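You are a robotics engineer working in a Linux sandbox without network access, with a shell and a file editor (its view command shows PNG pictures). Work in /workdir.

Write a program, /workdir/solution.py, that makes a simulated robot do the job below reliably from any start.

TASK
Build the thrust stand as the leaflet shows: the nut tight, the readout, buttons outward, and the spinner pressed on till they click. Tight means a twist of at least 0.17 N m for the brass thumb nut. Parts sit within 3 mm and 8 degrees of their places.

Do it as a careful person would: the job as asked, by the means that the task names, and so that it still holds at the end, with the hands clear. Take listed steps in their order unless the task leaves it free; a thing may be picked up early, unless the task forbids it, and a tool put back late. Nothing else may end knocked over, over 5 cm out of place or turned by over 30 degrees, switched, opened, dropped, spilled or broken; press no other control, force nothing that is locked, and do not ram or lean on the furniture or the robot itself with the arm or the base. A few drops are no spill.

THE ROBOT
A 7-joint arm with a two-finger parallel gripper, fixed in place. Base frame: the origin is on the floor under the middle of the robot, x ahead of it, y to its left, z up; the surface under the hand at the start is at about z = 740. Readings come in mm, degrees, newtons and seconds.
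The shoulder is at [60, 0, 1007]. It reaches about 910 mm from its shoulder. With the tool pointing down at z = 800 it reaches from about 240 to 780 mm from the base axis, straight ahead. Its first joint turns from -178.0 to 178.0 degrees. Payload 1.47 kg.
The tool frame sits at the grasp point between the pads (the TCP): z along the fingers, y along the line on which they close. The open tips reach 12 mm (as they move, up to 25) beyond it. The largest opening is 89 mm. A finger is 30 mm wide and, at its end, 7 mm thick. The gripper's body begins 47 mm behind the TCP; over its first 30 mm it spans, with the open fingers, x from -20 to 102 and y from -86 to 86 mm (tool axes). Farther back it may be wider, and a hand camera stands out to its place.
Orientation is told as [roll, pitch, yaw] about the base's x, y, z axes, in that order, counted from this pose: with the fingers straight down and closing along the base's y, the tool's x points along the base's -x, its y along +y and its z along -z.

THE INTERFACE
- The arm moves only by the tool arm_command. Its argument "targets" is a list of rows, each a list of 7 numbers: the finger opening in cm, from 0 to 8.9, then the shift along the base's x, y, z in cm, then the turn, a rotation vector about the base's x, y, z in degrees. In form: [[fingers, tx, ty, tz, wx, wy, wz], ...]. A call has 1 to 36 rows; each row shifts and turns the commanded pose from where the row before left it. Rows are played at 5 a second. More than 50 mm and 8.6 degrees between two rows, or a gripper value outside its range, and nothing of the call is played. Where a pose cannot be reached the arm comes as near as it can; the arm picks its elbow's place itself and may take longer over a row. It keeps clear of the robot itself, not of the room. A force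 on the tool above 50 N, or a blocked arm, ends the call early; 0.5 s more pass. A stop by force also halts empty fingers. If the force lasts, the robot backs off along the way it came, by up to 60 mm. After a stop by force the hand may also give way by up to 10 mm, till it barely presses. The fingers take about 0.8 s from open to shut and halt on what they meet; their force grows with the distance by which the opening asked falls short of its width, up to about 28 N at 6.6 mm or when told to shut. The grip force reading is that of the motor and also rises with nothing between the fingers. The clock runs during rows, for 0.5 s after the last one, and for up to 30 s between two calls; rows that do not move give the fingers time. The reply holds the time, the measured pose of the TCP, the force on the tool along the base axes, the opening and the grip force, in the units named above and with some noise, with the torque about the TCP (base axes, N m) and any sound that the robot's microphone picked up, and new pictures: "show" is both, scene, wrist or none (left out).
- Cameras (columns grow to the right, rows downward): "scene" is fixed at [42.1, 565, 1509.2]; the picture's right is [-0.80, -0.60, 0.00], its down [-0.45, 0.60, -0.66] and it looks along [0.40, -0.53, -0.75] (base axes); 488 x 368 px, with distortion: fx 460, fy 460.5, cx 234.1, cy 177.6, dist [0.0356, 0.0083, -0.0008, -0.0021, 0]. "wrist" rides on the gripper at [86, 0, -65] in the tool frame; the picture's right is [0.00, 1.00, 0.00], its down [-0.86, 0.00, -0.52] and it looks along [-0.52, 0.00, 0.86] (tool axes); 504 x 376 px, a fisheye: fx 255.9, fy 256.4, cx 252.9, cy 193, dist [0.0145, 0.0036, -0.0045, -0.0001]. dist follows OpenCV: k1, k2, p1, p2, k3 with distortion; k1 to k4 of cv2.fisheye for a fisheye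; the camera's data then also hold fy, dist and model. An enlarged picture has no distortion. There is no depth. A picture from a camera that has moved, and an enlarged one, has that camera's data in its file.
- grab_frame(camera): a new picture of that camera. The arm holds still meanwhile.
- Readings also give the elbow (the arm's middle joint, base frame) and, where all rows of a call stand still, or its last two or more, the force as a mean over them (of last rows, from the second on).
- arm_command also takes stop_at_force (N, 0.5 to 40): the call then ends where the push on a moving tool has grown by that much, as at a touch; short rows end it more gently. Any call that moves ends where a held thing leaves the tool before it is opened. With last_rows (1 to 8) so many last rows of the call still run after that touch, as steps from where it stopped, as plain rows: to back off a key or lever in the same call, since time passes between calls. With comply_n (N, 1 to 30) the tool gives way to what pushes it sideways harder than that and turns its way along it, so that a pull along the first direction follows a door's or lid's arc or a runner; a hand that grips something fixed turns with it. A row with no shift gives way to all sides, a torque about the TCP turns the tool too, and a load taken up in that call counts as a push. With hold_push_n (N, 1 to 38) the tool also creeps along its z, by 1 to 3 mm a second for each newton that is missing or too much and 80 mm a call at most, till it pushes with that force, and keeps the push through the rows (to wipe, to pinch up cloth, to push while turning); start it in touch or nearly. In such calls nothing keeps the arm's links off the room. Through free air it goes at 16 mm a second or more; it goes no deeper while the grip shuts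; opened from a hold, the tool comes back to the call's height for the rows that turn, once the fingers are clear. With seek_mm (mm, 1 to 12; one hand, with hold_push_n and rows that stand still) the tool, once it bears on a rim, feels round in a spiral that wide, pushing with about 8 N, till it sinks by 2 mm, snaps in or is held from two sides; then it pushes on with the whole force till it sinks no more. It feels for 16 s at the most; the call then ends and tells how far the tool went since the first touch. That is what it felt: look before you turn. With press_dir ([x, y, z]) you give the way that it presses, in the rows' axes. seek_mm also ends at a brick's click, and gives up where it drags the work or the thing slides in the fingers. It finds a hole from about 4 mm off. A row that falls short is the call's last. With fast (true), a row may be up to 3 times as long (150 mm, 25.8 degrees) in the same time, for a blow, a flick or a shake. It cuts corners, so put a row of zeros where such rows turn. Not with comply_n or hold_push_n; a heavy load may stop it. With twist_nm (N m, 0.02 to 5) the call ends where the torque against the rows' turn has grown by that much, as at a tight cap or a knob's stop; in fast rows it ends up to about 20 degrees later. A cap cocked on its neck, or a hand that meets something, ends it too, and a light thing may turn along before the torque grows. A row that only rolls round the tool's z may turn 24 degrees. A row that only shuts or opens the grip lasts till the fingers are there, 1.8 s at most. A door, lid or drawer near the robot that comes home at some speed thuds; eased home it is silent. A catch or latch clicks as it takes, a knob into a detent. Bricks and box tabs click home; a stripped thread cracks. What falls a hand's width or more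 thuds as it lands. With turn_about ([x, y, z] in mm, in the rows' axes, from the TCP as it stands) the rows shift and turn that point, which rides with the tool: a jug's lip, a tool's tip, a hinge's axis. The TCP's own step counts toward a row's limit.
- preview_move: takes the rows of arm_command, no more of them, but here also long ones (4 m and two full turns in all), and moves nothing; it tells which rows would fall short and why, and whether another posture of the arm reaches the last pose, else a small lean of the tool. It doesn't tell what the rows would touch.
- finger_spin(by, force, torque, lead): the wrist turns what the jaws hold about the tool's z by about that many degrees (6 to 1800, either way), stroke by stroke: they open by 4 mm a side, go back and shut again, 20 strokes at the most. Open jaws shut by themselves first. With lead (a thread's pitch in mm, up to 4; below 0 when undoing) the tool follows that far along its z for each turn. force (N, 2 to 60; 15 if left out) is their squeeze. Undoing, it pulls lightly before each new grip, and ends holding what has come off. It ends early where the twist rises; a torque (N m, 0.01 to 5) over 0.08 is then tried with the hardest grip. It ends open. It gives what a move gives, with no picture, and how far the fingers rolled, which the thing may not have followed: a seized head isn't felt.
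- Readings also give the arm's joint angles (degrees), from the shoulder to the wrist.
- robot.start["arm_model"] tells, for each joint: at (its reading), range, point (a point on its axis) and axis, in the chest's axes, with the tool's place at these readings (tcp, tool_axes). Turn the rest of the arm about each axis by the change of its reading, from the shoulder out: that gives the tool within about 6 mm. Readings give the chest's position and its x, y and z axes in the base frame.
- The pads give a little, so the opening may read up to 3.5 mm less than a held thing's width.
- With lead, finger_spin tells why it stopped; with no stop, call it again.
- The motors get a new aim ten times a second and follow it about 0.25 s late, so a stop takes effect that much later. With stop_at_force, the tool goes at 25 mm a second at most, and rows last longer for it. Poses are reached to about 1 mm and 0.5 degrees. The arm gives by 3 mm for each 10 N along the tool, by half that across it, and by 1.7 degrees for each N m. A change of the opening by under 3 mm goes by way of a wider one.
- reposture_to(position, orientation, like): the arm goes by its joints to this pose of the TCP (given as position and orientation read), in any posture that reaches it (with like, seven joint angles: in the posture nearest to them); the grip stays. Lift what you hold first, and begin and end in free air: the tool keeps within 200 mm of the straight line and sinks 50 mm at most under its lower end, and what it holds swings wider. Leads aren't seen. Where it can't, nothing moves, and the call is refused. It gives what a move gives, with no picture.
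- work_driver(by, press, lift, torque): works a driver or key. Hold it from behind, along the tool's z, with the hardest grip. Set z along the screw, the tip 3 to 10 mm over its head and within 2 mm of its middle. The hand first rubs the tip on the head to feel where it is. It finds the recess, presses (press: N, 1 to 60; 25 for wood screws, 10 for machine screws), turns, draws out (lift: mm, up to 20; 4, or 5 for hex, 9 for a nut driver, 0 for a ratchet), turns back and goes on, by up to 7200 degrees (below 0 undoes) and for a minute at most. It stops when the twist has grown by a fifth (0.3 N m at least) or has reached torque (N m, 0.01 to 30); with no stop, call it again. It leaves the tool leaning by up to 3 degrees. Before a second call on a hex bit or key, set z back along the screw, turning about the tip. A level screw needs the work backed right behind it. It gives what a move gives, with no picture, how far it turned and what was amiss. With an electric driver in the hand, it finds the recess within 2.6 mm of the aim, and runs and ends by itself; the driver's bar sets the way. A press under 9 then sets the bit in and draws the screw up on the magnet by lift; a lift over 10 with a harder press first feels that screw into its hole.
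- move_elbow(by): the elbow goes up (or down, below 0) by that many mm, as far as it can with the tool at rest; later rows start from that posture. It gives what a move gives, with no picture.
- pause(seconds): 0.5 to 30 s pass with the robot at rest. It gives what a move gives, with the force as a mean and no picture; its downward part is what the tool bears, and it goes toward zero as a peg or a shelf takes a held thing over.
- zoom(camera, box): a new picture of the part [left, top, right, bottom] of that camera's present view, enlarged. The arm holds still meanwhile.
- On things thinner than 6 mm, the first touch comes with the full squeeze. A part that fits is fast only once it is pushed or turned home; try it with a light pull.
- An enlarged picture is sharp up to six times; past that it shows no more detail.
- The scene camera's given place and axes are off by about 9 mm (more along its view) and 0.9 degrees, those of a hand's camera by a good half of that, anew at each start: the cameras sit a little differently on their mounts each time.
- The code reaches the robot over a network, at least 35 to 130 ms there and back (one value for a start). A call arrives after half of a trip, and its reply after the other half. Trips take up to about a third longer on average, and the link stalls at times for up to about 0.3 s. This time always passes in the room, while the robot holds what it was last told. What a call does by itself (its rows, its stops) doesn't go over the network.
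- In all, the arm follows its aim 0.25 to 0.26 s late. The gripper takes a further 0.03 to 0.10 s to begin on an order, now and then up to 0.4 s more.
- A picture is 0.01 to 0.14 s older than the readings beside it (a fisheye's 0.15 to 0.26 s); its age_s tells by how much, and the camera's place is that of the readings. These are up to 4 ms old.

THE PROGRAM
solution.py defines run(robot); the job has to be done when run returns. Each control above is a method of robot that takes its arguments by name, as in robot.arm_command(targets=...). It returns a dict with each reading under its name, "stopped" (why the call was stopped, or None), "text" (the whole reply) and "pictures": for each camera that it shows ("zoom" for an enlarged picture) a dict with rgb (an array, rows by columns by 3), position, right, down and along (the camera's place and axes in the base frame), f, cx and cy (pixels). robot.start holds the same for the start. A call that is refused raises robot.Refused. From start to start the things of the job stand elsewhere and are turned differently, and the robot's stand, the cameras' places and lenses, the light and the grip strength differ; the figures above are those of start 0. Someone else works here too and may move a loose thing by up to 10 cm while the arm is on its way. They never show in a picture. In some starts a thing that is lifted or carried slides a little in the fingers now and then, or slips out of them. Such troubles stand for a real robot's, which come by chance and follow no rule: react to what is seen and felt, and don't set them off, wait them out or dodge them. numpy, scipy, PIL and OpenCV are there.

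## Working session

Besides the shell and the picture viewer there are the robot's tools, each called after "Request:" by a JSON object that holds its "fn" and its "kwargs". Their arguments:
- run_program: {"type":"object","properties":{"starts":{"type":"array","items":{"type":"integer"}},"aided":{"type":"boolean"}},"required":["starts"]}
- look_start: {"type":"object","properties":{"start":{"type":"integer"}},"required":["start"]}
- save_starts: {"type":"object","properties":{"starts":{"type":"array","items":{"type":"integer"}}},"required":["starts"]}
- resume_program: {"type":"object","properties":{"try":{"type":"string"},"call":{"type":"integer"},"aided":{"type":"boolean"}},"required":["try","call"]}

Start 0 reads:
t: 0.0
position: [471.0, 251.4, 1082.2]
orientation: [0.0, 0.0, 0.0]
wrist_force: [0.2, 0.1, -0.3]
torque: [-0.02, 0.03, -0.01]
gripper_width: 88.9
grasp_force: 0.0
joint angles: [28.4, 0.7, 3.1, 97.2, 0.0, 82.1, -148.5]
elbow: [108.6, 28.1, 1299.3]
chest position: [0.1, -0.3, 1006.9]
chest axes: [[1.0, 0.0, 0.0], [0.0, 1.0, 0.0], [0.0, 0.0, 1.0]]
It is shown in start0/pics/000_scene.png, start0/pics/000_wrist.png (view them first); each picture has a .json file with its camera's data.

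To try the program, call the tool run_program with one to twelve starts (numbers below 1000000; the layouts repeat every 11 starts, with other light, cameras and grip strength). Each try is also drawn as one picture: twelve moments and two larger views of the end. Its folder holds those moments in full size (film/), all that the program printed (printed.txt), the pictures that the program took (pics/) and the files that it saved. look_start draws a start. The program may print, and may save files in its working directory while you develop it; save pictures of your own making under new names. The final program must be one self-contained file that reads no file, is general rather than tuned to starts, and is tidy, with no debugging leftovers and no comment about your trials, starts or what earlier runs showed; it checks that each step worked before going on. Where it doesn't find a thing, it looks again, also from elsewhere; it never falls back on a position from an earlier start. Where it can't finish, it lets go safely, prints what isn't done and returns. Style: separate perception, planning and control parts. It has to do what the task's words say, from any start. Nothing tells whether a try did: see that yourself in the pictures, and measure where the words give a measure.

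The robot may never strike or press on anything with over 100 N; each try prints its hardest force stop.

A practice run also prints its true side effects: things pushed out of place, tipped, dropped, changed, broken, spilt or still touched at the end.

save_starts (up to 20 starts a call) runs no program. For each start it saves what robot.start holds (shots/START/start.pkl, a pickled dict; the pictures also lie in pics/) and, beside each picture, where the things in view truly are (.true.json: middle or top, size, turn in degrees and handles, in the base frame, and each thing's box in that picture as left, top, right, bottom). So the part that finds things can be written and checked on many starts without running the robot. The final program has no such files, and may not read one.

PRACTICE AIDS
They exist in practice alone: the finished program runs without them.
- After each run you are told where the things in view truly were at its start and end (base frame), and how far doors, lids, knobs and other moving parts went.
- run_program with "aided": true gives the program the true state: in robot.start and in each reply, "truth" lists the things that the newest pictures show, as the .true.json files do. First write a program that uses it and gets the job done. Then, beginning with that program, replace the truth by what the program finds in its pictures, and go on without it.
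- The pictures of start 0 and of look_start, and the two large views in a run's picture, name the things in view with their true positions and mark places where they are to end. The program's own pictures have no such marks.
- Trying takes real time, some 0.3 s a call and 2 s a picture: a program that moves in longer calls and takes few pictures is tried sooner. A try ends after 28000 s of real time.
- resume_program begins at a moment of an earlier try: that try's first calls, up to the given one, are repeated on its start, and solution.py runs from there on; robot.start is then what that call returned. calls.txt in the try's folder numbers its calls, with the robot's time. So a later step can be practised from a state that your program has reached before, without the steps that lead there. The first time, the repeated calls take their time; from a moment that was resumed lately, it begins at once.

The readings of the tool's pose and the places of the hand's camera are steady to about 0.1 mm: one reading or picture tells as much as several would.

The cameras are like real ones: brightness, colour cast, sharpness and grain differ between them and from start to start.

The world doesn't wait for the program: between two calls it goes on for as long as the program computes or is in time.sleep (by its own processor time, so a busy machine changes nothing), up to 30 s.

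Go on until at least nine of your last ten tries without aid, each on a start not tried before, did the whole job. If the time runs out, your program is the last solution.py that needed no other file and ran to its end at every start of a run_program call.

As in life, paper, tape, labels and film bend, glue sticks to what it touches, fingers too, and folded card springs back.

```bash
cd /workdir; ls -laR . | head -50; cat start0/pics/*.json; nproc; free -g; python3 -c "import cv2, numpy, scipy; print(cv2.__version__, numpy.__version__, scipy.__version__)"; pip list 2>/dev/null
```

```text
.:
total 16
drwxr-xr-x  4 agent agent 4096 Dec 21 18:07 .
drwxr-xr-x 22 root  root  4096 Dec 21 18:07 ..
drwxr-xr-x  2 agent agent 4096 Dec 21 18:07 pics
drwxr-xr-x  3 agent agent 4096 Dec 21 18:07 start0

./pics:
total 8
drwxr-xr-x 2 agent agent 4096 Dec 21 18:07 .
drwxr-xr-x 4 agent agent 4096 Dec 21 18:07 ..

./start0:
total 12
drwxr-xr-x 3 agent agent 4096 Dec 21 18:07 .
drwxr-xr-x 4 agent agent 4096 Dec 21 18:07 ..
drwxr-xr-x 2 agent agent 4096 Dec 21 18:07 pics

./start0/pics:
total 532
drwxr-xr-x 2 agent agent   4096 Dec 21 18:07 .
drwxr-xr-x 3 agent agent   4096 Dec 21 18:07 ..
-rw-r--r-- 1 agent agent    274 Jan  1  1970 000_scene.json
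-rw-r--r-- 1 agent agent 264975 Jan  1  1970 000_scene.png
-rw-r--r-- 1 agent agent    267 Jan  1  1970 000_wrist.json
-rw-r--r-- 1 agent agent 258521 Jan  1  1970 000_wrist.png
{"position": [42.1, 565.0, 1509.2], "right": [-0.7999, -0.6001, 0.0], "down": [-0.4515, 0.6017, -0.6589], "along": [0.3954, -0.527, -0.7523], "f": 460.0, "cx": 234.1, "cy": 177.6, "fy": 460.5, "dist": [0.0356, 0.0083, -0.0008, -0.0021, 0], "model": "radial", "age_s": 0.126}{"position": [386.1, 251.9, 1146.5], "right": [0.0, 1.0, -0.0011], "down": [0.8562, 0.0006, 0.5166], "along": [0.5166, -0.001, -0.8562], "f": 255.9, "cx": 252.9, "cy": 193.0, "fy": 256.4, "dist": [0.0145, 0.0036, -0.0045, -0.0001], "model": "fisheye", "age_s": 0.196}2
               total        used        free      shared  buff/cache   available
Mem:               3           0           3           0           0           3
Swap:              0           0           0
4.12.0 2.3.5 1.16.1
```

View /workdir/start0/pics/000_scene.png

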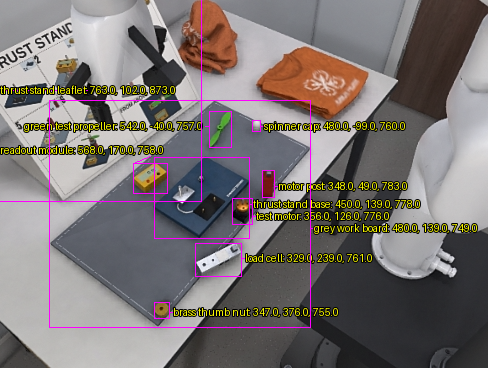

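View /workdir/start0/pics/000_wrist.png

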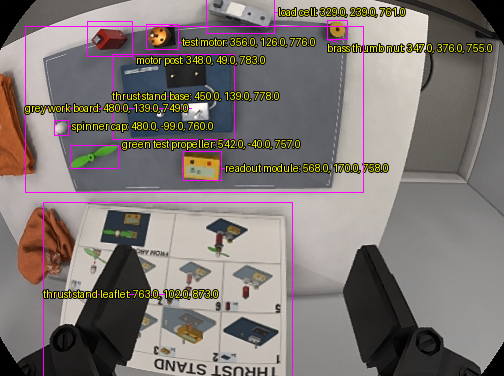

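Request:
{"fn": "save_starts", "kwargs": {"starts": [0,1,2,3,4,5,6,7,8,9,10]}}

```text
shots/0: start.pkl, pics/000_scene.true.json, pics/000_wrist.true.json
shots/1: start.pkl, pics/000_scene.true.json, pics/000_wrist.true.json
shots/2: start.pkl, pics/000_scene.true.json, pics/000_wrist.true.json
shots/3: start.pkl, pics/000_scene.true.json, pics/000_wrist.true.json
shots/4: start.pkl, pics/000_scene.true.json, pics/000_wrist.true.json
shots/5: start.pkl, pics/000_scene.true.json, pics/000_wrist.true.json
shots/6: start.pkl, pics/000_scene.true.json, pics/000_wrist.true.json
shots/7: start.pkl, pics/000_scene.true.json, pics/000_wrist.true.json
shots/8: start.pkl, pics/000_scene.true.json, pics/000_wrist.true.json
shots/9: start.pkl, pics/000_scene.true.json, pics/000_wrist.true.json
shots/10: start.pkl, pics/000_scene.true.json, pics/000_wrist.true.json
```

Request:
{"fn": "look_start", "kwargs": {"start": 1}}

```text
t: 0.0
position: [380.1, 327.8, 1080.9]
orientation: [0.0, 0.0, 0.0]
wrist_force: [-0.5, 0.6, -0.5]
torque: [0.03, -0.01, 0.0]
gripper_width: 88.8
grasp_force: 0.1
joint angles: [45.1, -4.0, 0.5, 102.7, 0.0, 81.3, -134.4]
elbow: [81.5, 23.8, 1302.8]
chest position: [-0.1, -0.0, 1007.0]
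chest axes: [[1.0, 0.0, 0.0], [0.0, 1.0, 0.0], [0.0, 0.0, 1.0]]
pictures: runs/002_start1/pics/000_scene.png, runs/002_start1/pics/000_wrist.png
```

```bash
cd /workdir; ls -R shots/0 runs; cat shots/0/pics/000_scene.true.json; echo; cat shots/0/pics/000_wrist.true.json; python3 -c "
import pickle
d=pickle.load(open('shots/0/start.pkl','rb'))
for k,v in d.items():
    if k=='pictures':
        for c,p in v.items():
            print(c,{kk:(vv.shape if hasattr(vv,'shape') else vv) for kk,vv in p.items()})
    else: print(k,v)
"
```

```text
runs:
002_start1

runs/002_start1:
pics

runs/002_start1/pics:
000_scene.json
000_scene.png
000_wrist.json
000_wrist.png

shots/0:
pics
start.pkl

shots/0/pics:
000_scene.json
000_scene.png
000_scene.true.json
000_wrist.json
000_wrist.png
000_wrist.true.json
{"time_s": 0.0, "things": [{"name": "thrust stand base", "centre": [450.0, 139.0, 778.0], "size": [170.0, 120.0, 61.0], "yaw": -89.0, "tilt": 0, "foot_top_z": [748.0, 809.0], "box": [154, 157, 249, 238]}, {"name": "load cell", "centre": [329.0, 239.0, 761.0], "size": [86.0, 22.0, 31.0], "yaw": -110.0, "tilt": 14, "foot_top_z": [740.0, 783.0], "box": [195, 243, 241, 276]}, {"name": "motor post", "centre": [348.0, 49.0, 783.0], "size": [22.0, 22.0, 70.0], "yaw": 127.0, "tilt": 0, "foot_top_z": [748.0, 818.0], "box": [262, 170, 274, 197]}, {"name": "test motor", "centre": [356.0, 126.0, 776.0], "size": [30.0, 30.0, 56.0], "yaw": -88.0, "tilt": 0, "foot_top_z": [748.0, 804.0], "box": [232, 198, 252, 224]}, {"name": "green test propeller", "centre": [542.0, -40.0, 757.0], "size": [127.0, 17.0, 10.0], "yaw": -74.0, "tilt": 0, "foot_top_z": [752.0, 762.0], "box": [209, 111, 231, 147]}, {"name": "brass thumb nut", "centre": [347.0, 376.0, 755.0], "size": [24.0, 24.0, 15.0], "yaw": -140.0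, "tilt": 0, "foot_top_z": [748.0, 763.0], "box": [154, 302, 169, 318]}, {"name": "spinner cap", "centre": [480.0, -99.0, 760.0], "size": [20.0, 20.0, 25.0], "yaw": 123.0, "tilt": 0, "foot_top_z": [748.0, 773.0], "box": [252, 120, 260, 131]}, {"name": "readout module", "centre": [568.0, 170.0, 758.0], "size": [60.0, 38.0, 20.0], "yaw": -97.0, "tilt": 0, "foot_top_z": [748.0, 768.0], "box": [133, 163, 167, 193]}, {"name": "grey work board", "centre": [480.0, 139.0, 749.0], "size": [520.0, 280.0, 18.0], "yaw": -89.0, "tilt": 0, "foot_top_z": [740.0, 758.0], "box": [49, 100, 310, 327]}, {"name": "thrust stand leaflet", "centre": [763.0, 102.0, 873.0], "size": [420.0, 193.0, 265.0], "yaw": -93.0, "tilt": 0, "foot_top_z": [740.0, 1005.0], "box": [-26, -21, 201, 201]}]}
{"time_s": 0.0, "things": [{"name": "thrust stand base", "centre": [450.0, 139.0, 778.0], "size": [170.0, 120.0, 61.0], "yaw": -89.0, "tilt": 0, "foot_top_z": [748.0, 809.0], "box": [112, 54, 234, 139]}, {"name": "load cell", "centre": [329.0, 239.0, 761.0], "size": [86.0, 22.0, 31.0], "yaw": -110.0, "tilt": 14, "foot_top_z": [740.0, 783.0], "box": [206, -4, 274, 33]}, {"name": "motor post", "centre": [348.0, 49.0, 783.0], "size": [22.0, 22.0, 70.0], "yaw": 127.0, "tilt": 0, "foot_top_z": [748.0, 818.0], "box": [87, 21, 132, 56]}, {"name": "test motor", "centre": [356.0, 126.0, 776.0], "size": [30.0, 30.0, 56.0], "yaw": -88.0, "tilt": 0, "foot_top_z": [748.0, 804.0], "box": [146, 24, 178, 49]}, {"name": "green test propeller", "centre": [542.0, -40.0, 757.0], "size": [127.0, 17.0, 10.0], "yaw": -74.0, "tilt": 0, "foot_top_z": [752.0, 762.0], "box": [70, 145, 118, 168]}, {"name": "brass thumb nut", "centre": [347.0, 376.0, 755.0], "size": [24.0, 24.0, 15.0], "yaw": -140.0, "tilt": 0, "foot_top_z": [748.0, 763.0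], "box": [327, 20, 347, 39]}, {"name": "spinner cap", "centre": [480.0, -99.0, 760.0], "size": [20.0, 20.0, 25.0], "yaw": 123.0, "tilt": 0, "foot_top_z": [748.0, 773.0], "box": [54, 120, 68, 135]}, {"name": "readout module", "centre": [568.0, 170.0, 758.0], "size": [60.0, 38.0, 20.0], "yaw": -97.0, "tilt": 0, "foot_top_z": [748.0, 768.0], "box": [183, 151, 221, 180]}, {"name": "grey work board", "centre": [480.0, 139.0, 749.0], "size": [520.0, 280.0, 18.0], "yaw": -89.0, "tilt": 0, "foot_top_z": [740.0, 758.0], "box": [25, 26, 363, 192]}, {"name": "thrust stand leaflet", "centre": [763.0, 102.0, 873.0], "size": [420.0, 193.0, 265.0], "yaw": -93.0, "tilt": 0, "foot_top_z": [740.0, 1005.0], "box": [43, 202, 292, 381]}]}stopped None
text t: 0.0
position: [471.0, 251.4, 1082.2]
orientation: [0.0, 0.0, 0.0]
wrist_force: [0.2, 0.1, -0.3]
torque: [-0.02, 0.03, -0.01]
gripper_width: 88.9
grasp_force: 0.0
joint angles: [28.4, 0.7, 3.1, 97.2, 0.0, 82.1, -148.5]
elbow: [108.6, 28.1, 1299.3]
chest position: [0.1, -0.3, 1006.9]
chest axes: [[1.0, 0.0, 0.0], [0.0, 1.0, 0.0], [0.0, 0.0, 1.0]]
t 0.0
position [471.0, 251.4, 1082.2]
orientation [0.0, 0.0, 0.0]
wrist_force [0.2, 0.1, -0.3]
torque [-0.02, 0.03, -0.01]
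gripper_width 88.9
grasp_force 0.0
joint angles [28.4, 0.7, 3.1, 97.2, 0.0, 82.1, -148.5]
elbow [108.6, 28.1, 1299.3]
chest position [0.1, -0.3, 1006.9]
chest axes [[1.0, 0.0, 0.0], [0.0, 1.0, 0.0], [0.0, 0.0, 1.0]]
scene {'position': (3,), 'right': (3,), 'down': (3,), 'along': (3,), 'f': 460.0, 'cx': 234.1, 'cy': 177.6, 'fy': 460.5, 'dist': (5,), 'model': 'radial', 'age_s': 0.126, 'rgb': (368, 488, 3)}
wrist {'position': (3,), 'right': (3,), 'down': (3,), 'along': (3,), 'f': 255.9, 'cx': 252.9, 'cy': 193.0, 'fy': 256.4, 'dist': (4,), 'model': 'fisheye', 'age_s': 0.196, 'rgb': (376, 504, 3)}
arm_model {'at': [28.44, 0.68, 3.07, 97.24, -0.04, 82.07, -148.5], 'range': [[-175.0, 175.0], [-116.0, 118.0], [-175.0, 175.0], [-3.0, 181.0], [-175.0, 175.0], [-95.0, 178.0], [-175.0, 175.0]], 'point': [[60.0, 0.0, 0.0], [60.0, 0.0, 0.0], [63.1, 1.7, 293.0], [107.8, 29.1, 292.4], [406.2, 211.9, 321.9], [406.2, 211.9, 321.9], [471.0, 251.6, 224.9]], 'axis': [[0.0, 0.0, 1.0], [-0.4762, 0.8794, 0.0], [0.0105, 0.0057, 0.9999], [-0.5225, 0.8526, 0.0006], [0.8445, 0.5176, -0.1378], [-0.5226, 0.8526, -0.0001], [0.0001, 0.0, -1.0]], 'slides': [False, False, False, False, False, False, False], 'tcp': [471.0, 251.6, 75.1], 'tool_axes': [[-1.0, -0.0001, -0.0001], [-0.0001, 1.0, 0.0], [0.0001, 0.0, -1.0]]}
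```

```bash
cd /workdir; python3 -c "
import pickle,numpy as np,cv2
for c in ['scene','wrist']:
    ims=[]
    for s in range(11):
        d=pickle.load(open(f'shots/{s}/start.pkl','rb'))
        im=d['pictures'][c]['rgb'][:,:,::-1].copy()
        print(s,c,im.shape,d['position'],{k:v for k,v in d['pictures'][c].items() if k!='rgb'})
        im=cv2.resize(im,(500,376))
        cv2.putText(im,str(s),(5,25),0,1,(0,255,255),2)
        ims.append(im)
    ims.append(ims[0]*0)
    cv2.imwrite(f'/tmp/all_{c}.png',np.vstack([np.hstack(ims[i:i+4]) for i in range(0,12,4)]))
"
```

```text
0 scene (368, 488, 3) [471.0, 251.4, 1082.2] {'position': array([  42.1,  565. , 1509.2]), 'right': array([-0.7999, -0.6001,  0.    ]), 'down': array([-0.4515,  0.6017, -0.6589]), 'along': array([ 0.3954, -0.527 , -0.7523]), 'f': 460.0, 'cx': 234.1, 'cy': 177.6, 'fy': 460.5, 'dist': array([ 0.0356,  0.0083, -0.0008, -0.0021,  0.    ]), 'model': 'radial', 'age_s': 0.126}
1 scene (368, 488, 3) [380.1, 327.8, 1080.9] {'position': array([ 163. , -398.1, 1316.7]), 'right': array([ 0.8366, -0.5477,  0.    ]), 'down': array([-0.3   , -0.4583, -0.8366]), 'along': array([ 0.4583,  0.7   , -0.5477]), 'f': 460.1, 'cx': 234.1, 'cy': 177.6, 'fy': 460.6, 'dist': array([ 0.0356,  0.0083, -0.0008, -0.0021,  0.    ]), 'model': 'radial', 'age_s': 0.107}
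2 scene (368, 488, 3) [389.8, 36.5, 1093.9] {'position': array([ 195.7,  846.1, 1365.6]), 'right': array([-0.893 , -0.4501,  0.    ]), 'down': array([-0.2568,  0.5095, -0.8213]), 'along': array([ 0.3696, -0.7334, -0.5706]), 'f': 451.2, 'cx': 234.1, 'cy': 177.6, 'fy': 451.7, 'dist': array([ 0.0356,  0.0083, -0.0008, -0.0021,  0.    ]), 'model': 'radial', 'age_s': 0.032}
3 scene (368, 488, 3) [463.4, 265.5, 1006.2] {'position': array([ 209.6, -158.5, 1485.2]), 'right': array([ 0.7165, -0.6975,  0.    ]), 'down': array([-0.5085, -0.5223, -0.6845]), 'along': array([ 0.4775,  0.4905, -0.729 ]), 'f': 512.7, 'cx': 234.1, 'cy': 177.6, 'fy': 513.2, 'dist': array([ 0.0356,  0.0083, -0.0008, -0.0021,  0.    ]), 'model': 'radial', 'age_s': 0.086}
4 scene (368, 488, 3) [238.7, 369.8, 1041.5] {'position': array([ 220.8,  837. , 1431.3]), 'right': array([-0.881 , -0.4732,  0.    ]), 'down': array([-0.327 ,  0.6087, -0.7229]), 'along': array([ 0.3421, -0.6368, -0.691 ]), 'f': 452.0, 'cx': 234.1, 'cy': 177.6, 'fy': 452.5, 'dist': array([ 0.0356,  0.0083, -0.0008, -0.0021,  0.    ]), 'model': 'radial', 'age_s': 0.053}
5 scene (368, 488, 3) [367.8, 134.2, 1004.5] {'position': array([ 225.4,  808. , 1818.1]), 'right': array([-0.9379, -0.3469,  0.    ]), 'down': array([-0.2747,  0.7429, -0.6105]), 'along': array([ 0.2118, -0.5726, -0.792 ]), 'f': 512.7, 'cx': 234.1, 'cy': 177.6, 'fy': 513.2, 'dist': array([ 0.0356,  0.0083, -0.0008, -0.0021,  0.    ]), 'model': 'radial', 'age_s': 0.027}
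6 scene (368, 488, 3) [476.2, 43.0, 1005.7] {'position': array([ 190. ,  665.9, 1501. ]), 'right': array([-0.6677, -0.7444,  0.    ]), 'down': array([-0.5271,  0.4728, -0.7061]), 'along': array([ 0.5256, -0.4715, -0.7081]), 'f': 512.7, 'cx': 234.1, 'cy': 177.6, 'fy': 513.2, 'dist': array([ 0.0356,  0.0083, -0.0008, -0.0021,  0.    ]), 'model': 'radial', 'age_s': 0.109}
7 scene (368, 488, 3) [465.1, 47.3, 1081.6] {'position': array([ -65. , 1050.5, 1537.6]), 'right': array([-0.7894, -0.6138,  0.    ]), 'down': array([-0.3332,  0.4285, -0.8399]), 'along': array([ 0.5155, -0.663 , -0.5428]), 'f': 512.7, 'cx': 234.1, 'cy': 177.6, 'fy': 513.2, 'dist': array([ 0.0356,  0.0083, -0.0008, -0.0021,  0.    ]), 'model': 'radial', 'age_s': 0.054}
8 scene (368, 488, 3) [417.0, -145.5, 1079.4] {'position': array([-243.1,  777.7, 1635.9]), 'right': array([-0.6869, -0.7268,  0.    ]), 'down': array([-0.4667,  0.441 , -0.7666]), 'along': array([ 0.5572, -0.5266, -0.6421]), 'f': 512.7, 'cx': 234.1, 'cy': 177.6, 'fy': 513.2, 'dist': array([ 0.0356,  0.0083, -0.0008, -0.0021,  0.    ]), 'model': 'radial', 'age_s': 0.079}
9 scene (368, 488, 3) [462.8, -10.3, 994.8] {'position': array([ -18.1,  648.4, 1327.2]), 'right': array([-0.7115, -0.7027,  0.    ]), 'down': array([-0.3553,  0.3597, -0.8628]), 'along': array([ 0.6063, -0.6138, -0.5055]), 'f': 512.7, 'cx': 234.1, 'cy': 177.6, 'fy': 513.2, 'dist': array([ 0.0356,  0.0083, -0.0008, -0.0021,  0.    ]), 'model': 'radial', 'age_s': 0.035}
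10 scene (368, 488, 3) [419.8, -194.5, 1038.1] {'position': array([  29.6,  547.9, 1586.9]), 'right': array([-0.7329, -0.6804,  0.    ]), 'down': array([-0.5455,  0.5875, -0.5977]), 'along': array([ 0.4067, -0.438 , -0.8017]), 'f': 411.0, 'cx': 234.1, 'cy': 177.6, 'fy': 411.4, 'dist': array([ 0.0356,  0.0083, -0.0008, -0.0021,  0.    ]), 'model': 'radial', 'age_s': 0.09}
0 wrist (376, 504, 3) [471.0, 251.4, 1082.2] {'position': array([ 386.1,  251.9, 1146.5]), 'right': array([ 0.    ,  1.    , -0.0011]), 'down': array([8.562e-01, 6.000e-04, 5.166e-01]), 'along': array([ 0.5166, -0.001 , -0.8562]), 'f': 255.9, 'cx': 252.9, 'cy': 193.0, 'fy': 256.4, 'dist': array([ 0.0145,  0.0036, -0.0045, -0.0001]), 'model': 'fisheye', 'age_s': 0.196}
1 wrist (376, 504, 3) [380.1, 327.8, 1080.9] {'position': array([ 293. ,  327.6, 1145. ]), 'right': array([-0.0014,  1.    ,  0.0012]), 'down': array([8.561e-01, 6.000e-04, 5.169e-01]), 'along': array([ 0.5169,  0.0018, -0.8561]), 'f': 255.9, 'cx': 252.9, 'cy': 193.0, 'fy': 256.4, 'dist': array([ 0.0145,  0.0036, -0.0045, -0.0001]), 'model': 'fisheye', 'age_s': 0.178}
2 wrist (376, 504, 3) [389.8, 36.5, 1093.9] {'position': array([ 304.1,   37.2, 1158.3]), 'right': array([3.e-04, 1.e+00, 8.e-04]), 'down': array([ 8.557e-01, -6.000e-04,  5.176e-01]), 'along': array([ 5.176e-01,  5.000e-04, -8.557e-01]), 'f': 255.9, 'cx': 252.9, 'cy': 193.0, 'fy': 256.4, 'dist': array([ 0.0145,  0.0036, -0.0045, -0.0001]), 'model': 'fisheye', 'age_s': 0.22}
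3 wrist (376, 504, 3) [463.4, 265.5, 1006.2] {'position': array([ 377.1,  266.5, 1070.5]), 'right': array([-7.e-04,  1.e+00,  7.e-04]), 'down': array([8.549e-01, 3.000e-04, 5.189e-01]), 'along': array([ 0.5189,  0.0009, -0.8549]), 'f': 255.9, 'cx': 252.9, 'cy': 193.0, 'fy': 256.4, 'dist': array([ 0.0145,  0.0036, -0.0045, -0.0001]), 'model': 'fisheye', 'age_s': 0.201}
4 wrist (376, 504, 3) [238.7, 369.8, 1041.5] {'position': array([ 152.2,  369.1, 1105.9]), 'right': array([ 4.e-04,  1.e+00, -0.e+00]), 'down': array([ 8.558e-01, -3.000e-04,  5.172e-01]), 'along': array([ 5.172e-01, -2.000e-04, -8.558e-01]), 'f': 255.9, 'cx': 252.9, 'cy': 193.0, 'fy': 256.4, 'dist': array([ 0.0145,  0.0036, -0.0045, -0.0001]), 'model': 'fisheye', 'age_s': 0.179}
5 wrist (376, 504, 3) [367.8, 134.2, 1004.5] {'position': array([ 280.7,  134. , 1069. ]), 'right': array([-3.0e-04,  1.0e+00,  2.1e-03]), 'down': array([ 8.561e-01, -8.000e-04,  5.169e-01]), 'along': array([ 0.5169,  0.002 , -0.8561]), 'f': 255.9, 'cx': 252.9, 'cy': 193.0, 'fy': 256.4, 'dist': array([ 0.0145,  0.0036, -0.0045, -0.0001]), 'model': 'fisheye', 'age_s': 0.189}
6 wrist (376, 504, 3) [476.2, 43.0, 1005.7] {'position': array([ 389.2,   43.7, 1070.1]), 'right': array([ 0.001,  1.   , -0.   ]), 'down': array([ 0.8555, -0.0009,  0.5178]), 'along': array([ 5.178e-01, -6.000e-04, -8.555e-01]), 'f': 255.9, 'cx': 252.9, 'cy': 193.0, 'fy': 256.4, 'dist': array([ 0.0145,  0.0036, -0.0045, -0.0001]), 'model': 'fisheye', 'age_s': 0.233}
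7 wrist (376, 504, 3) [465.1, 47.3, 1081.6] {'position': array([ 379.7,   47.2, 1146.1]), 'right': array([ 5.e-04,  1.e+00, -4.e-04]), 'down': array([ 8.564e-01, -3.000e-04,  5.164e-01]), 'along': array([ 5.164e-01, -7.000e-04, -8.564e-01]), 'f': 255.9, 'cx': 252.9, 'cy': 193.0, 'fy': 256.4, 'dist': array([ 0.0145,  0.0036, -0.0045, -0.0001]), 'model': 'fisheye', 'age_s': 0.254}
8 wrist (376, 504, 3) [417.0, -145.5, 1079.4] {'position': array([ 329.9, -146.1, 1144. ]), 'right': array([-1.6e-03,  1.0e+00,  4.0e-04]), 'down': array([0.8566, 0.0012, 0.516 ]), 'along': array([ 0.516 ,  0.0012, -0.8566]), 'f': 255.9, 'cx': 252.9, 'cy': 193.0, 'fy': 256.4, 'dist': array([ 0.0145,  0.0036, -0.0045, -0.0001]), 'model': 'fisheye', 'age_s': 0.247}
9 wrist (376, 504, 3) [462.8, -10.3, 994.8] {'position': array([ 376.1,   -9.3, 1059.2]), 'right': array([-0.0021,  1.    , -0.0017]), 'down': array([0.8551, 0.0027, 0.5183]), 'along': array([ 5.183e-01, -4.000e-04, -8.551e-01]), 'f': 255.9, 'cx': 252.9, 'cy': 193.0, 'fy': 256.4, 'dist': array([ 0.0145,  0.0036, -0.0045, -0.0001]), 'model': 'fisheye', 'age_s': 0.238}
10 wrist (376, 504, 3) [419.8, -194.5, 1038.1] {'position': array([ 333.8, -193.8, 1102.6]), 'right': array([-8.e-04,  1.e+00, -0.e+00]), 'down': array([8.562e-01, 7.000e-04, 5.167e-01]), 'along': array([ 5.167e-01,  4.000e-04, -8.562e-01]), 'f': 255.9, 'cx': 252.9, 'cy': 193.0, 'fy': 256.4, 'dist': array([ 0.0145,  0.0036, -0.0045, -0.0001]), 'model': 'fisheye', 'age_s': 0.202}
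```

View /tmp/all_scene.png

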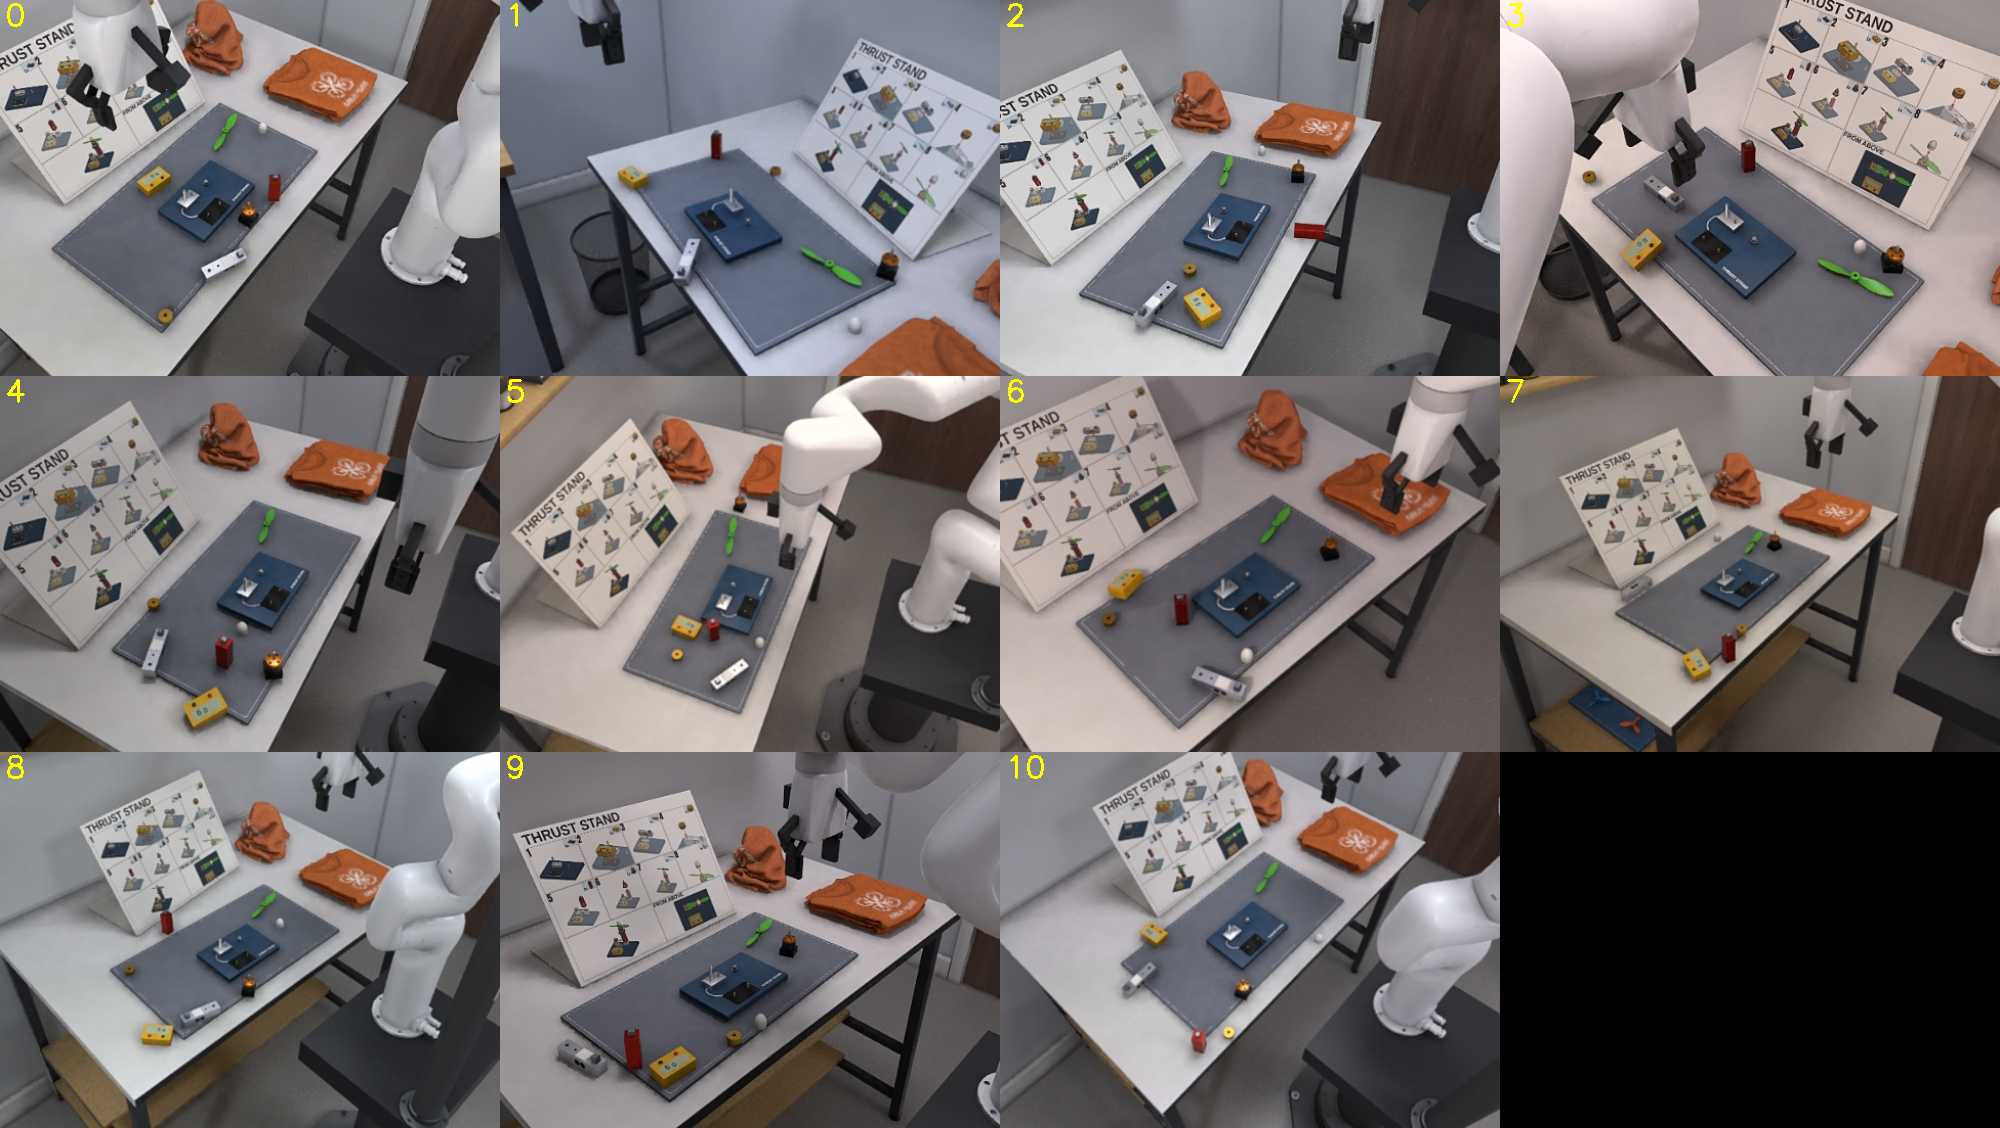

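View /tmp/all_wrist.png

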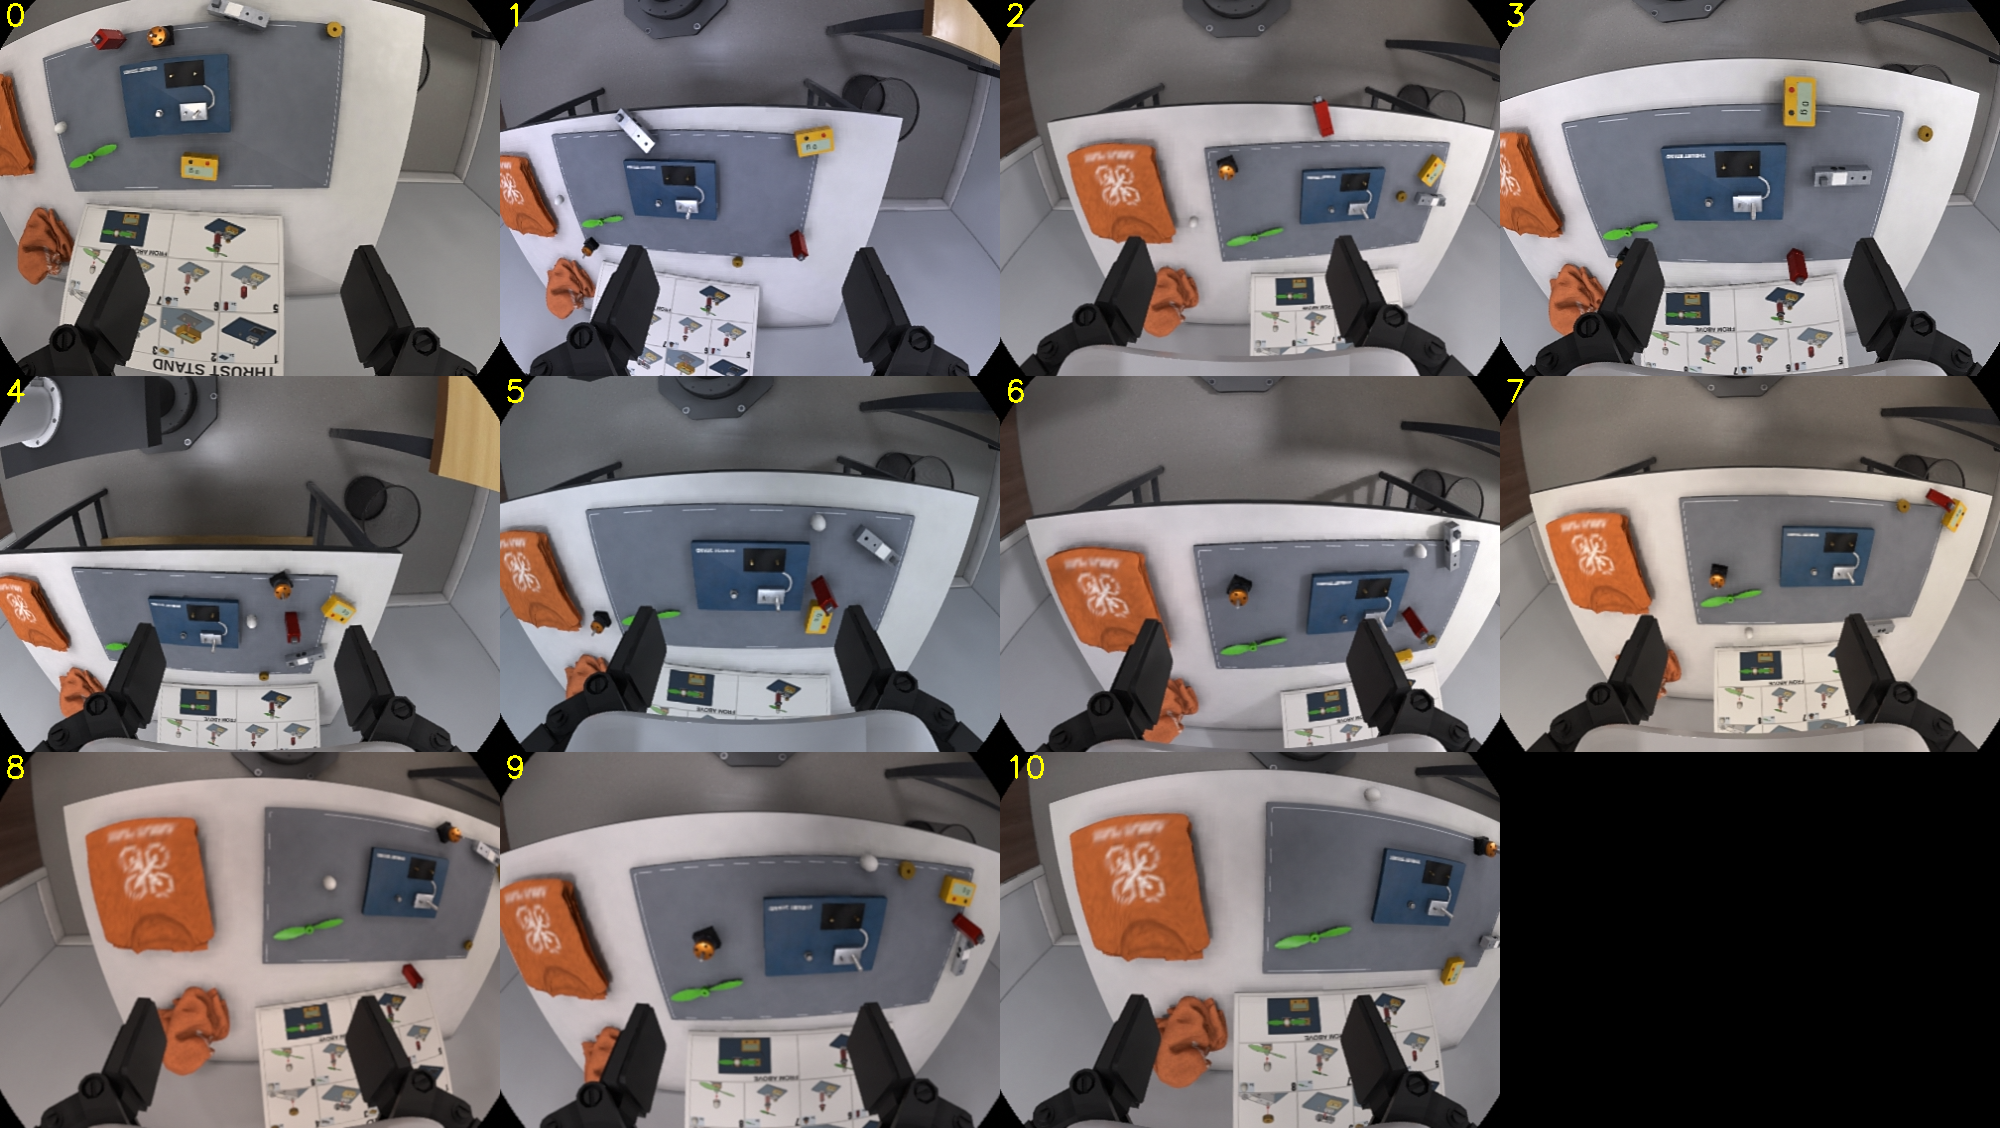

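```bash
cd /workdir; python3 -c "
import json
for s in range(11):
    th={}
    for c in ['scene','wrist']:
        for t in json.load(open(f'shots/{s}/pics/000_{c}.true.json'))['things']: th[t['name']]=t
    print('start',s)
    for t in th.values(): print('   ',t['name'],t['centre'],t['size'],t['yaw'],t['tilt'],t['foot_top_z'],{k:v for k,v in t.items() if k not in ['name','centre','size','yaw','tilt','foot_top_z','box']} or '')
" | sed 's/\.0//g'
```

```text
start 0
    thrust stand base [450, 139, 778] [170, 120, 61] -89 0 [748, 809] 
    load cell [329, 239, 761] [86, 22, 31] -110 14 [740, 783] 
    motor post [348, 49, 783] [22, 22, 70] 127 0 [748, 818] 
    test motor [356, 126, 776] [30, 30, 56] -88 0 [748, 804] 
    green test propeller [542, -40, 757] [127, 17, 10] -74 0 [752, 762] 
    brass thumb nut [347, 376, 755] [24, 24, 15] -140 0 [748, 763] 
    spinner cap [480, -99, 760] [20, 20, 25] 123 0 [748, 773] 
    readout module [568, 170, 758] [60, 38, 20] -97 0 [748, 768] 
    grey work board [480, 139, 749] [520, 280, 18] -89 0 [740, 758] 
    thrust stand leaflet [763, 102, 873] [420, 193, 265] -93 0 [740, 1005] 
start 1
    thrust stand base [530, 181, 778] [170, 120, 61] -92 0 [748, 809] 
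    load cell [412, 133, 763] [86, 22, 31] -135 14 [738, 787] 
    motor post [640, 424, 783] [22, 22, 70] 135 0 [748, 818] 
    test motor [688, -63, 776] [30, 30, 56] 119 0 [748, 804] 
    green test propeller [612, -2, 757] [127, 17, 10] -77 0 [752, 762] 
    brass thumb nut [722, 300, 747] [24, 24, 15] 30 0 [740, 755] 
    spinner cap [564, -115, 752] [20, 20, 25] -14 0 [740, 765] 
    readout module [433, 430, 758] [60, 38, 20] -77 0 [748, 768] 
    grey work board [560, 180, 749] [520, 280, 18] -92 0 [740, 758] 
start 2
    thrust stand base [556, 230, 778] [170, 120, 61] -87 0 [748, 809] 
    load cell [567, 465, 763] [86, 22, 31] 85 0 [748, 779] 
    motor post [399, 169, 751] [22, 22, 70] -163 90 [740, 762] 
    test motor [493, 6, 776] [30, 30, 56] -159 0 [748, 804] 
    green test propeller [656, 56, 757] [127, 17, 10] -72 0 [752, 762] 
    brass thumb nut [558, 375, 755] [24, 24, 15] -153 0 [748, 763] 
    spinner cap [622, -72, 752] [20, 20, 25] 172 0 [740, 765] 
    readout module [493, 438, 758] [60, 38, 20] -27 0 [748, 768] 
    folded orange t-shirt [553, -215, 771] [215, 244, 21] -89 0 [761, 781] 
    grey work board [586, 232, 749] [520, 280, 18] -87 0 [740, 758] 
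start 3
    thrust stand base [554, 227, 778] [170, 120, 61] -89 0 [748, 809] 
    load cell [538, 396, 763] [86, 22, 31] -87 0 [748, 779] 
    motor post [699, 342, 783] [22, 22, 70] 153 0 [748, 818] 
    test motor [712, 23, 776] [30, 30, 56] 132 0 [748, 804] 
    green test propeller [647, 48, 757] [127, 17, 10] -74 0 [752, 762] 
    brass thumb nut [468, 532, 747] [24, 24, 15] -87 0 [740, 755] 
    spinner cap [699, 78, 760] [20, 20, 25] 177 0 [748, 773] 
    readout module [437, 324, 757] [60, 38, 20] 0 14 [740, 774] 
    grey work board [584, 227, 749] [520, 280, 18] -89 0 [740, 758] 
start 4
    thrust stand base [483, 261, 778] [170, 120, 61] -91 0 [748, 809] 
    load cell [580, 489, 763] [86, 22, 31] -70 0 [748, 779] 
    motor post [467, 444, 783] [22, 22, 70] 2 0 [748, 818] 
    test motor [387, 421, 776] [30, 30, 56] 35 0 [748, 804] 
    green test propeller [568, 79, 757] [127, 17, 10] -76 0 [752, 762] 
    brass thumb nut [650, 401, 755] [24, 24, 15] -27 0 [748, 763] 
    spinner cap [474, 371, 760] [20, 20, 25] 4 0 [748, 773] 
    readout module [448, 537, 756] [60, 38, 20] 58 9 [740, 771] 
    grey work board [513, 260, 749] [520, 280, 18] -91 0 [740, 758] 
start 5
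    thrust stand base [488, 134, 778] [170, 120, 61] -91 0 [748, 809] 
    load cell [433, 329, 763] [86, 22, 31] 59 0 [748, 779] 
    motor post [505, 247, 783] [22, 22, 70] -140 0 [748, 818] 
    test motor [593, -163, 768] [30, 30, 56] -92 0 [740, 796] 
    green test propeller [574, -48, 757] [127, 17, 10] -76 0 [752, 762] 
    brass thumb nut [560, 324, 755] [24, 24, 15] -110 0 [748, 763] 
    spinner cap [400, 229, 760] [20, 20, 25] -36 0 [748, 773] 
    readout module [569, 252, 758] [60, 38, 20] 176 0 [748, 768] 
    grey work board [518, 133, 749] [520, 280, 18] -91 0 [740, 758] 
start 6
    thrust stand base [642, 218, 778] [170, 120, 61] -87 0 [748, 809] 
    load cell [530, 383, 763] [86, 22, 31] -156 0 [748, 779] 
    motor post [676, 342, 783] [22, 22, 70] 55 0 [748, 818] 
    test motor [610, 20, 776] [30, 30, 56] -117 0 [748, 804] 
    green test propeller [740, 42, 757] [127, 17, 10] -72 0 [752, 762] 
    brass thumb nut [757, 441, 755] [24, 24, 15] 71 0 [748, 763] 
    spinner cap [541, 311, 760] [20, 20, 25] -90 0 [748, 773] 
    readout module [809, 372, 757] [60, 38, 20] -70 16 [740, 775] 
    grey work board [672, 219, 749] [520, 280, 18] -87 0 [740, 758] 
    folded orange t-shirt [662, -222, 750] [215, 244, 21] -91 0 [738, 762] 
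start 7
    thrust stand base [590, 185, 778] [170, 120, 61] -90 0 [748, 809] 
    load cell [788, 352, 751] [86, 22, 31] 91 90 [740, 762] 
    motor post [460, 398, 775] [22, 22, 70] 154 0 [740, 810] 
    test motor [623, -14, 776] [30, 30, 56] 167 0 [748, 804] 
    green test propeller [680, 5, 757] [127, 17, 10] -75 0 [752, 762] 
    brass thumb nut [483, 323, 755] [24, 24, 15] 82 0 [748, 763] 
    spinner cap [783, 41, 752] [20, 20, 25] -153 0 [740, 765] 
    readout module [491, 464, 755] [60, 38, 20] 157 10 [740, 770] 
    grey work board [620, 185, 749] [520, 280, 18] -90 0 [740, 758] 
start 8
    thrust stand base [440, 135, 778] [170, 120, 61] -90 0 [748, 809] 
    load cell [349, 332, 763] [86, 22, 31] 77 0 [748, 779] 
    motor post [634, 205, 775] [22, 22, 70] -171 0 [740, 810] 
    test motor [332, 204, 776] [30, 30, 56] -54 0 [748, 804] 
    green test propeller [530, -45, 757] [127, 17, 10] -75 0 [752, 762] 
    brass thumb nut [565, 367, 755] [24, 24, 15] -17 0 [748, 763] 
    spinner cap [446, -18, 760] [20, 20, 25] 103 0 [748, 773] 
    readout module [372, 429, 750] [60, 38, 20] -137 0 [740, 760] 
    folded orange t-shirt [462, -322, 750] [215, 244, 21] -91 0 [738, 762] 
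    grey work board [470, 135, 749] [520, 280, 18] -90 0 [740, 758] 
start 9
    thrust stand base [545, 90, 778] [170, 120, 61] -87 0 [748, 809] 
    load cell [583, 386, 755] [86, 22, 31] -169 0 [740, 771] 
    motor post [514, 337, 783] [22, 22, 70] 53 0 [748, 818] 
    test motor [551, -74, 776] [30, 30, 56] 21 0 [748, 804] 
    green test propeller [643, -86, 757] [127, 17, 10] -72 0 [752, 762] 
    brass thumb nut [441, 196, 755] [24, 24, 15] -52 0 [748, 763] 
    spinner cap [438, 137, 760] [20, 20, 25] 159 0 [748, 773] 
    readout module [461, 306, 758] [60, 38, 20] 87 0 [748, 768] 
    grey work board [575, 91, 749] [520, 280, 18] -87 0 [740, 758] 
    thrust stand leaflet [852, 76, 873] [420, 193, 265] -89 0 [740, 1005] 
    folded orange t-shirt [562, -372, 750] [215, 244, 21] -91 0 [738, 762] 
start 10
    thrust stand base [440, 85, 778] [170, 120, 61] -90 0 [748, 809] 
    load cell [534, 346, 764] [86, 22, 31] 87 11 [740, 787] 
    motor post [325, 361, 775] [22, 22, 70] 27 0 [740, 810] 
    test motor [342, 210, 776] [30, 30, 56] 18 0 [748, 804] 
    green test propeller [530, -95, 757] [127, 17, 10] -75 0 [752, 762] 
    brass thumb nut [299, 301, 747] [24, 24, 15] -97 0 [740, 755] 
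    spinner cap [306, -26, 752] [20, 20, 25] -141 0 [740, 765] 
    readout module [608, 241, 758] [60, 38, 20] 5 0 [748, 768] 
    folded orange t-shirt [462, -372, 750] [215, 244, 21] -91 0 [738, 762] 
    grey work board [470, 85, 749] [520, 280, 18] -90 0 [740, 758] 
    thrust stand leaflet [749, -15, 873] [420, 193, 265] -89 0 [740, 1005] 
```

```bash
mkdir -p /workdir/dev && cd /workdir && cat > dev/explib.py <<'EOF'
import numpy as np, cv2, pickle, json, time
from scipy.spatial.transform import Rotation as Rot
R0=np.diag([-1.,1.,-1.])
def rmat(o): return Rot.from_euler('xyz',o,degrees=True).as_matrix()@R0
def rpy(R): return Rot.from_matrix(R@R0.T).as_euler('xyz',degrees=True)
class Arm:
    def __init__(s,robot):
        s.r=robot; s.last=robot.start; s.p=np.array(s.last['position'],float); s.R=rmat(s.last['orientation']); s.g=s.last['gripper_width']
        s.g=min(s.g,89)
    def rows(s,p,R,g,step=45,astep=8):
        d=np.array(p,float)-s.p; w=Rot.from_matrix(R@s.R.T).as_rotvec(degrees=True)
        n=int(max(1,np.ceil(np.linalg.norm(d)/step),np.ceil(np.linalg.norm(w)/astep)))
        return [[g/10,*(d/n/10),*(w/n)] for i in range(n)]
    def go(s,p=None,R=None,g=None,step=45,astep=8,still=0,**k):
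        p=s.p if p is None else np.array(p,float); R=s.R if R is None else R; g=s.g if g is None else g
        rows=s.rows(p,R,g,step,astep)+[[g/10,0,0,0,0,0,0]]*still
        for i in range(0,len(rows),36):
            s.last=s.r.arm_command(targets=[[float(x) for x in r] for r in rows[i:i+36]],**k)
            if s.last['stopped']: break
        s.g=g
        if s.last['stopped']:
            print('STOP',s.last['stopped']); s.p=np.array(s.last['position']); s.R=rmat(s.last['orientation'])
        else: s.p=p; s.R=R
        return s.last
def save(name,pic):
    cv2.imwrite(name+'.png',pic['rgb'][:,:,::-1])
    pickle.dump(pic,open(name+'.pkl','wb'))
def project(pic,P):
    P=np.atleast_2d(P)-pic['position']
    x,y,z=P@pic['right'],P@pic['down'],P@pic['along']
    m=pic.get('model')
    if m=='fisheye':
        r=np.hypot(x,y)+1e-12; th=np.arctan2(r,z); k=pic['dist']
        td=th*(1+k[0]*th**2+k[1]*th**4+k[2]*th**6+k[3]*th**8)
        a,b=x/r*td,y/r*td
    else:
        a,b=x/z,y/z
        if m=='radial':
            k=pic['dist']; r2=a*a+b*b; f=1+k[0]*r2+k[1]*r2**2+k[4]*r2**3
            a,b=a*f+2*k[2]*a*b+k[3]*(r2+2*a*a), b*f+k[2]*(r2+2*b*b)+2*k[3]*a*b
    return np.c_[pic['f']*a+pic['cx'],pic.get('fy',pic['f'])*b+pic['cy']]
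EOF
cat dev/explib.py > solution.py; cat >> solution.py <<'EOF'
def run(robot):
    a=Arm(robot)
    r=a.go([600,100,1000],rmat([0,-25,0]),show='wrist')
    print(r['text'])
    pic=r['pictures']['wrist']; save('leaf',pic)
    n=0
    for box in [[100,20,400,245]]:
        z=robot.zoom(camera='wrist',box=box); print(z['text']); p=z['pictures']['zoom']; save(f'z{n}',p); n+=1
        print({k:v for k,v in p.items() if k!='rgb'},p['rgb'].shape)
    r=a.go([560,100,1000],rmat([0,-45,0]),show='wrist')
    pic=r['pictures']['wrist']; save('leaf2',pic)
    for x in range(130,380,80):
      for y in range(60,260,60):
        z=robot.zoom(camera='wrist',box=[x,y,x+100,y+75]); p=z['pictures']['zoom']; save(f'z{n}',p); n+=1
    print(z['text']);print({k:v for k,v in p.items() if k!='rgb'},p['rgb'].shape)
EOF
```

```text
(no output)
```

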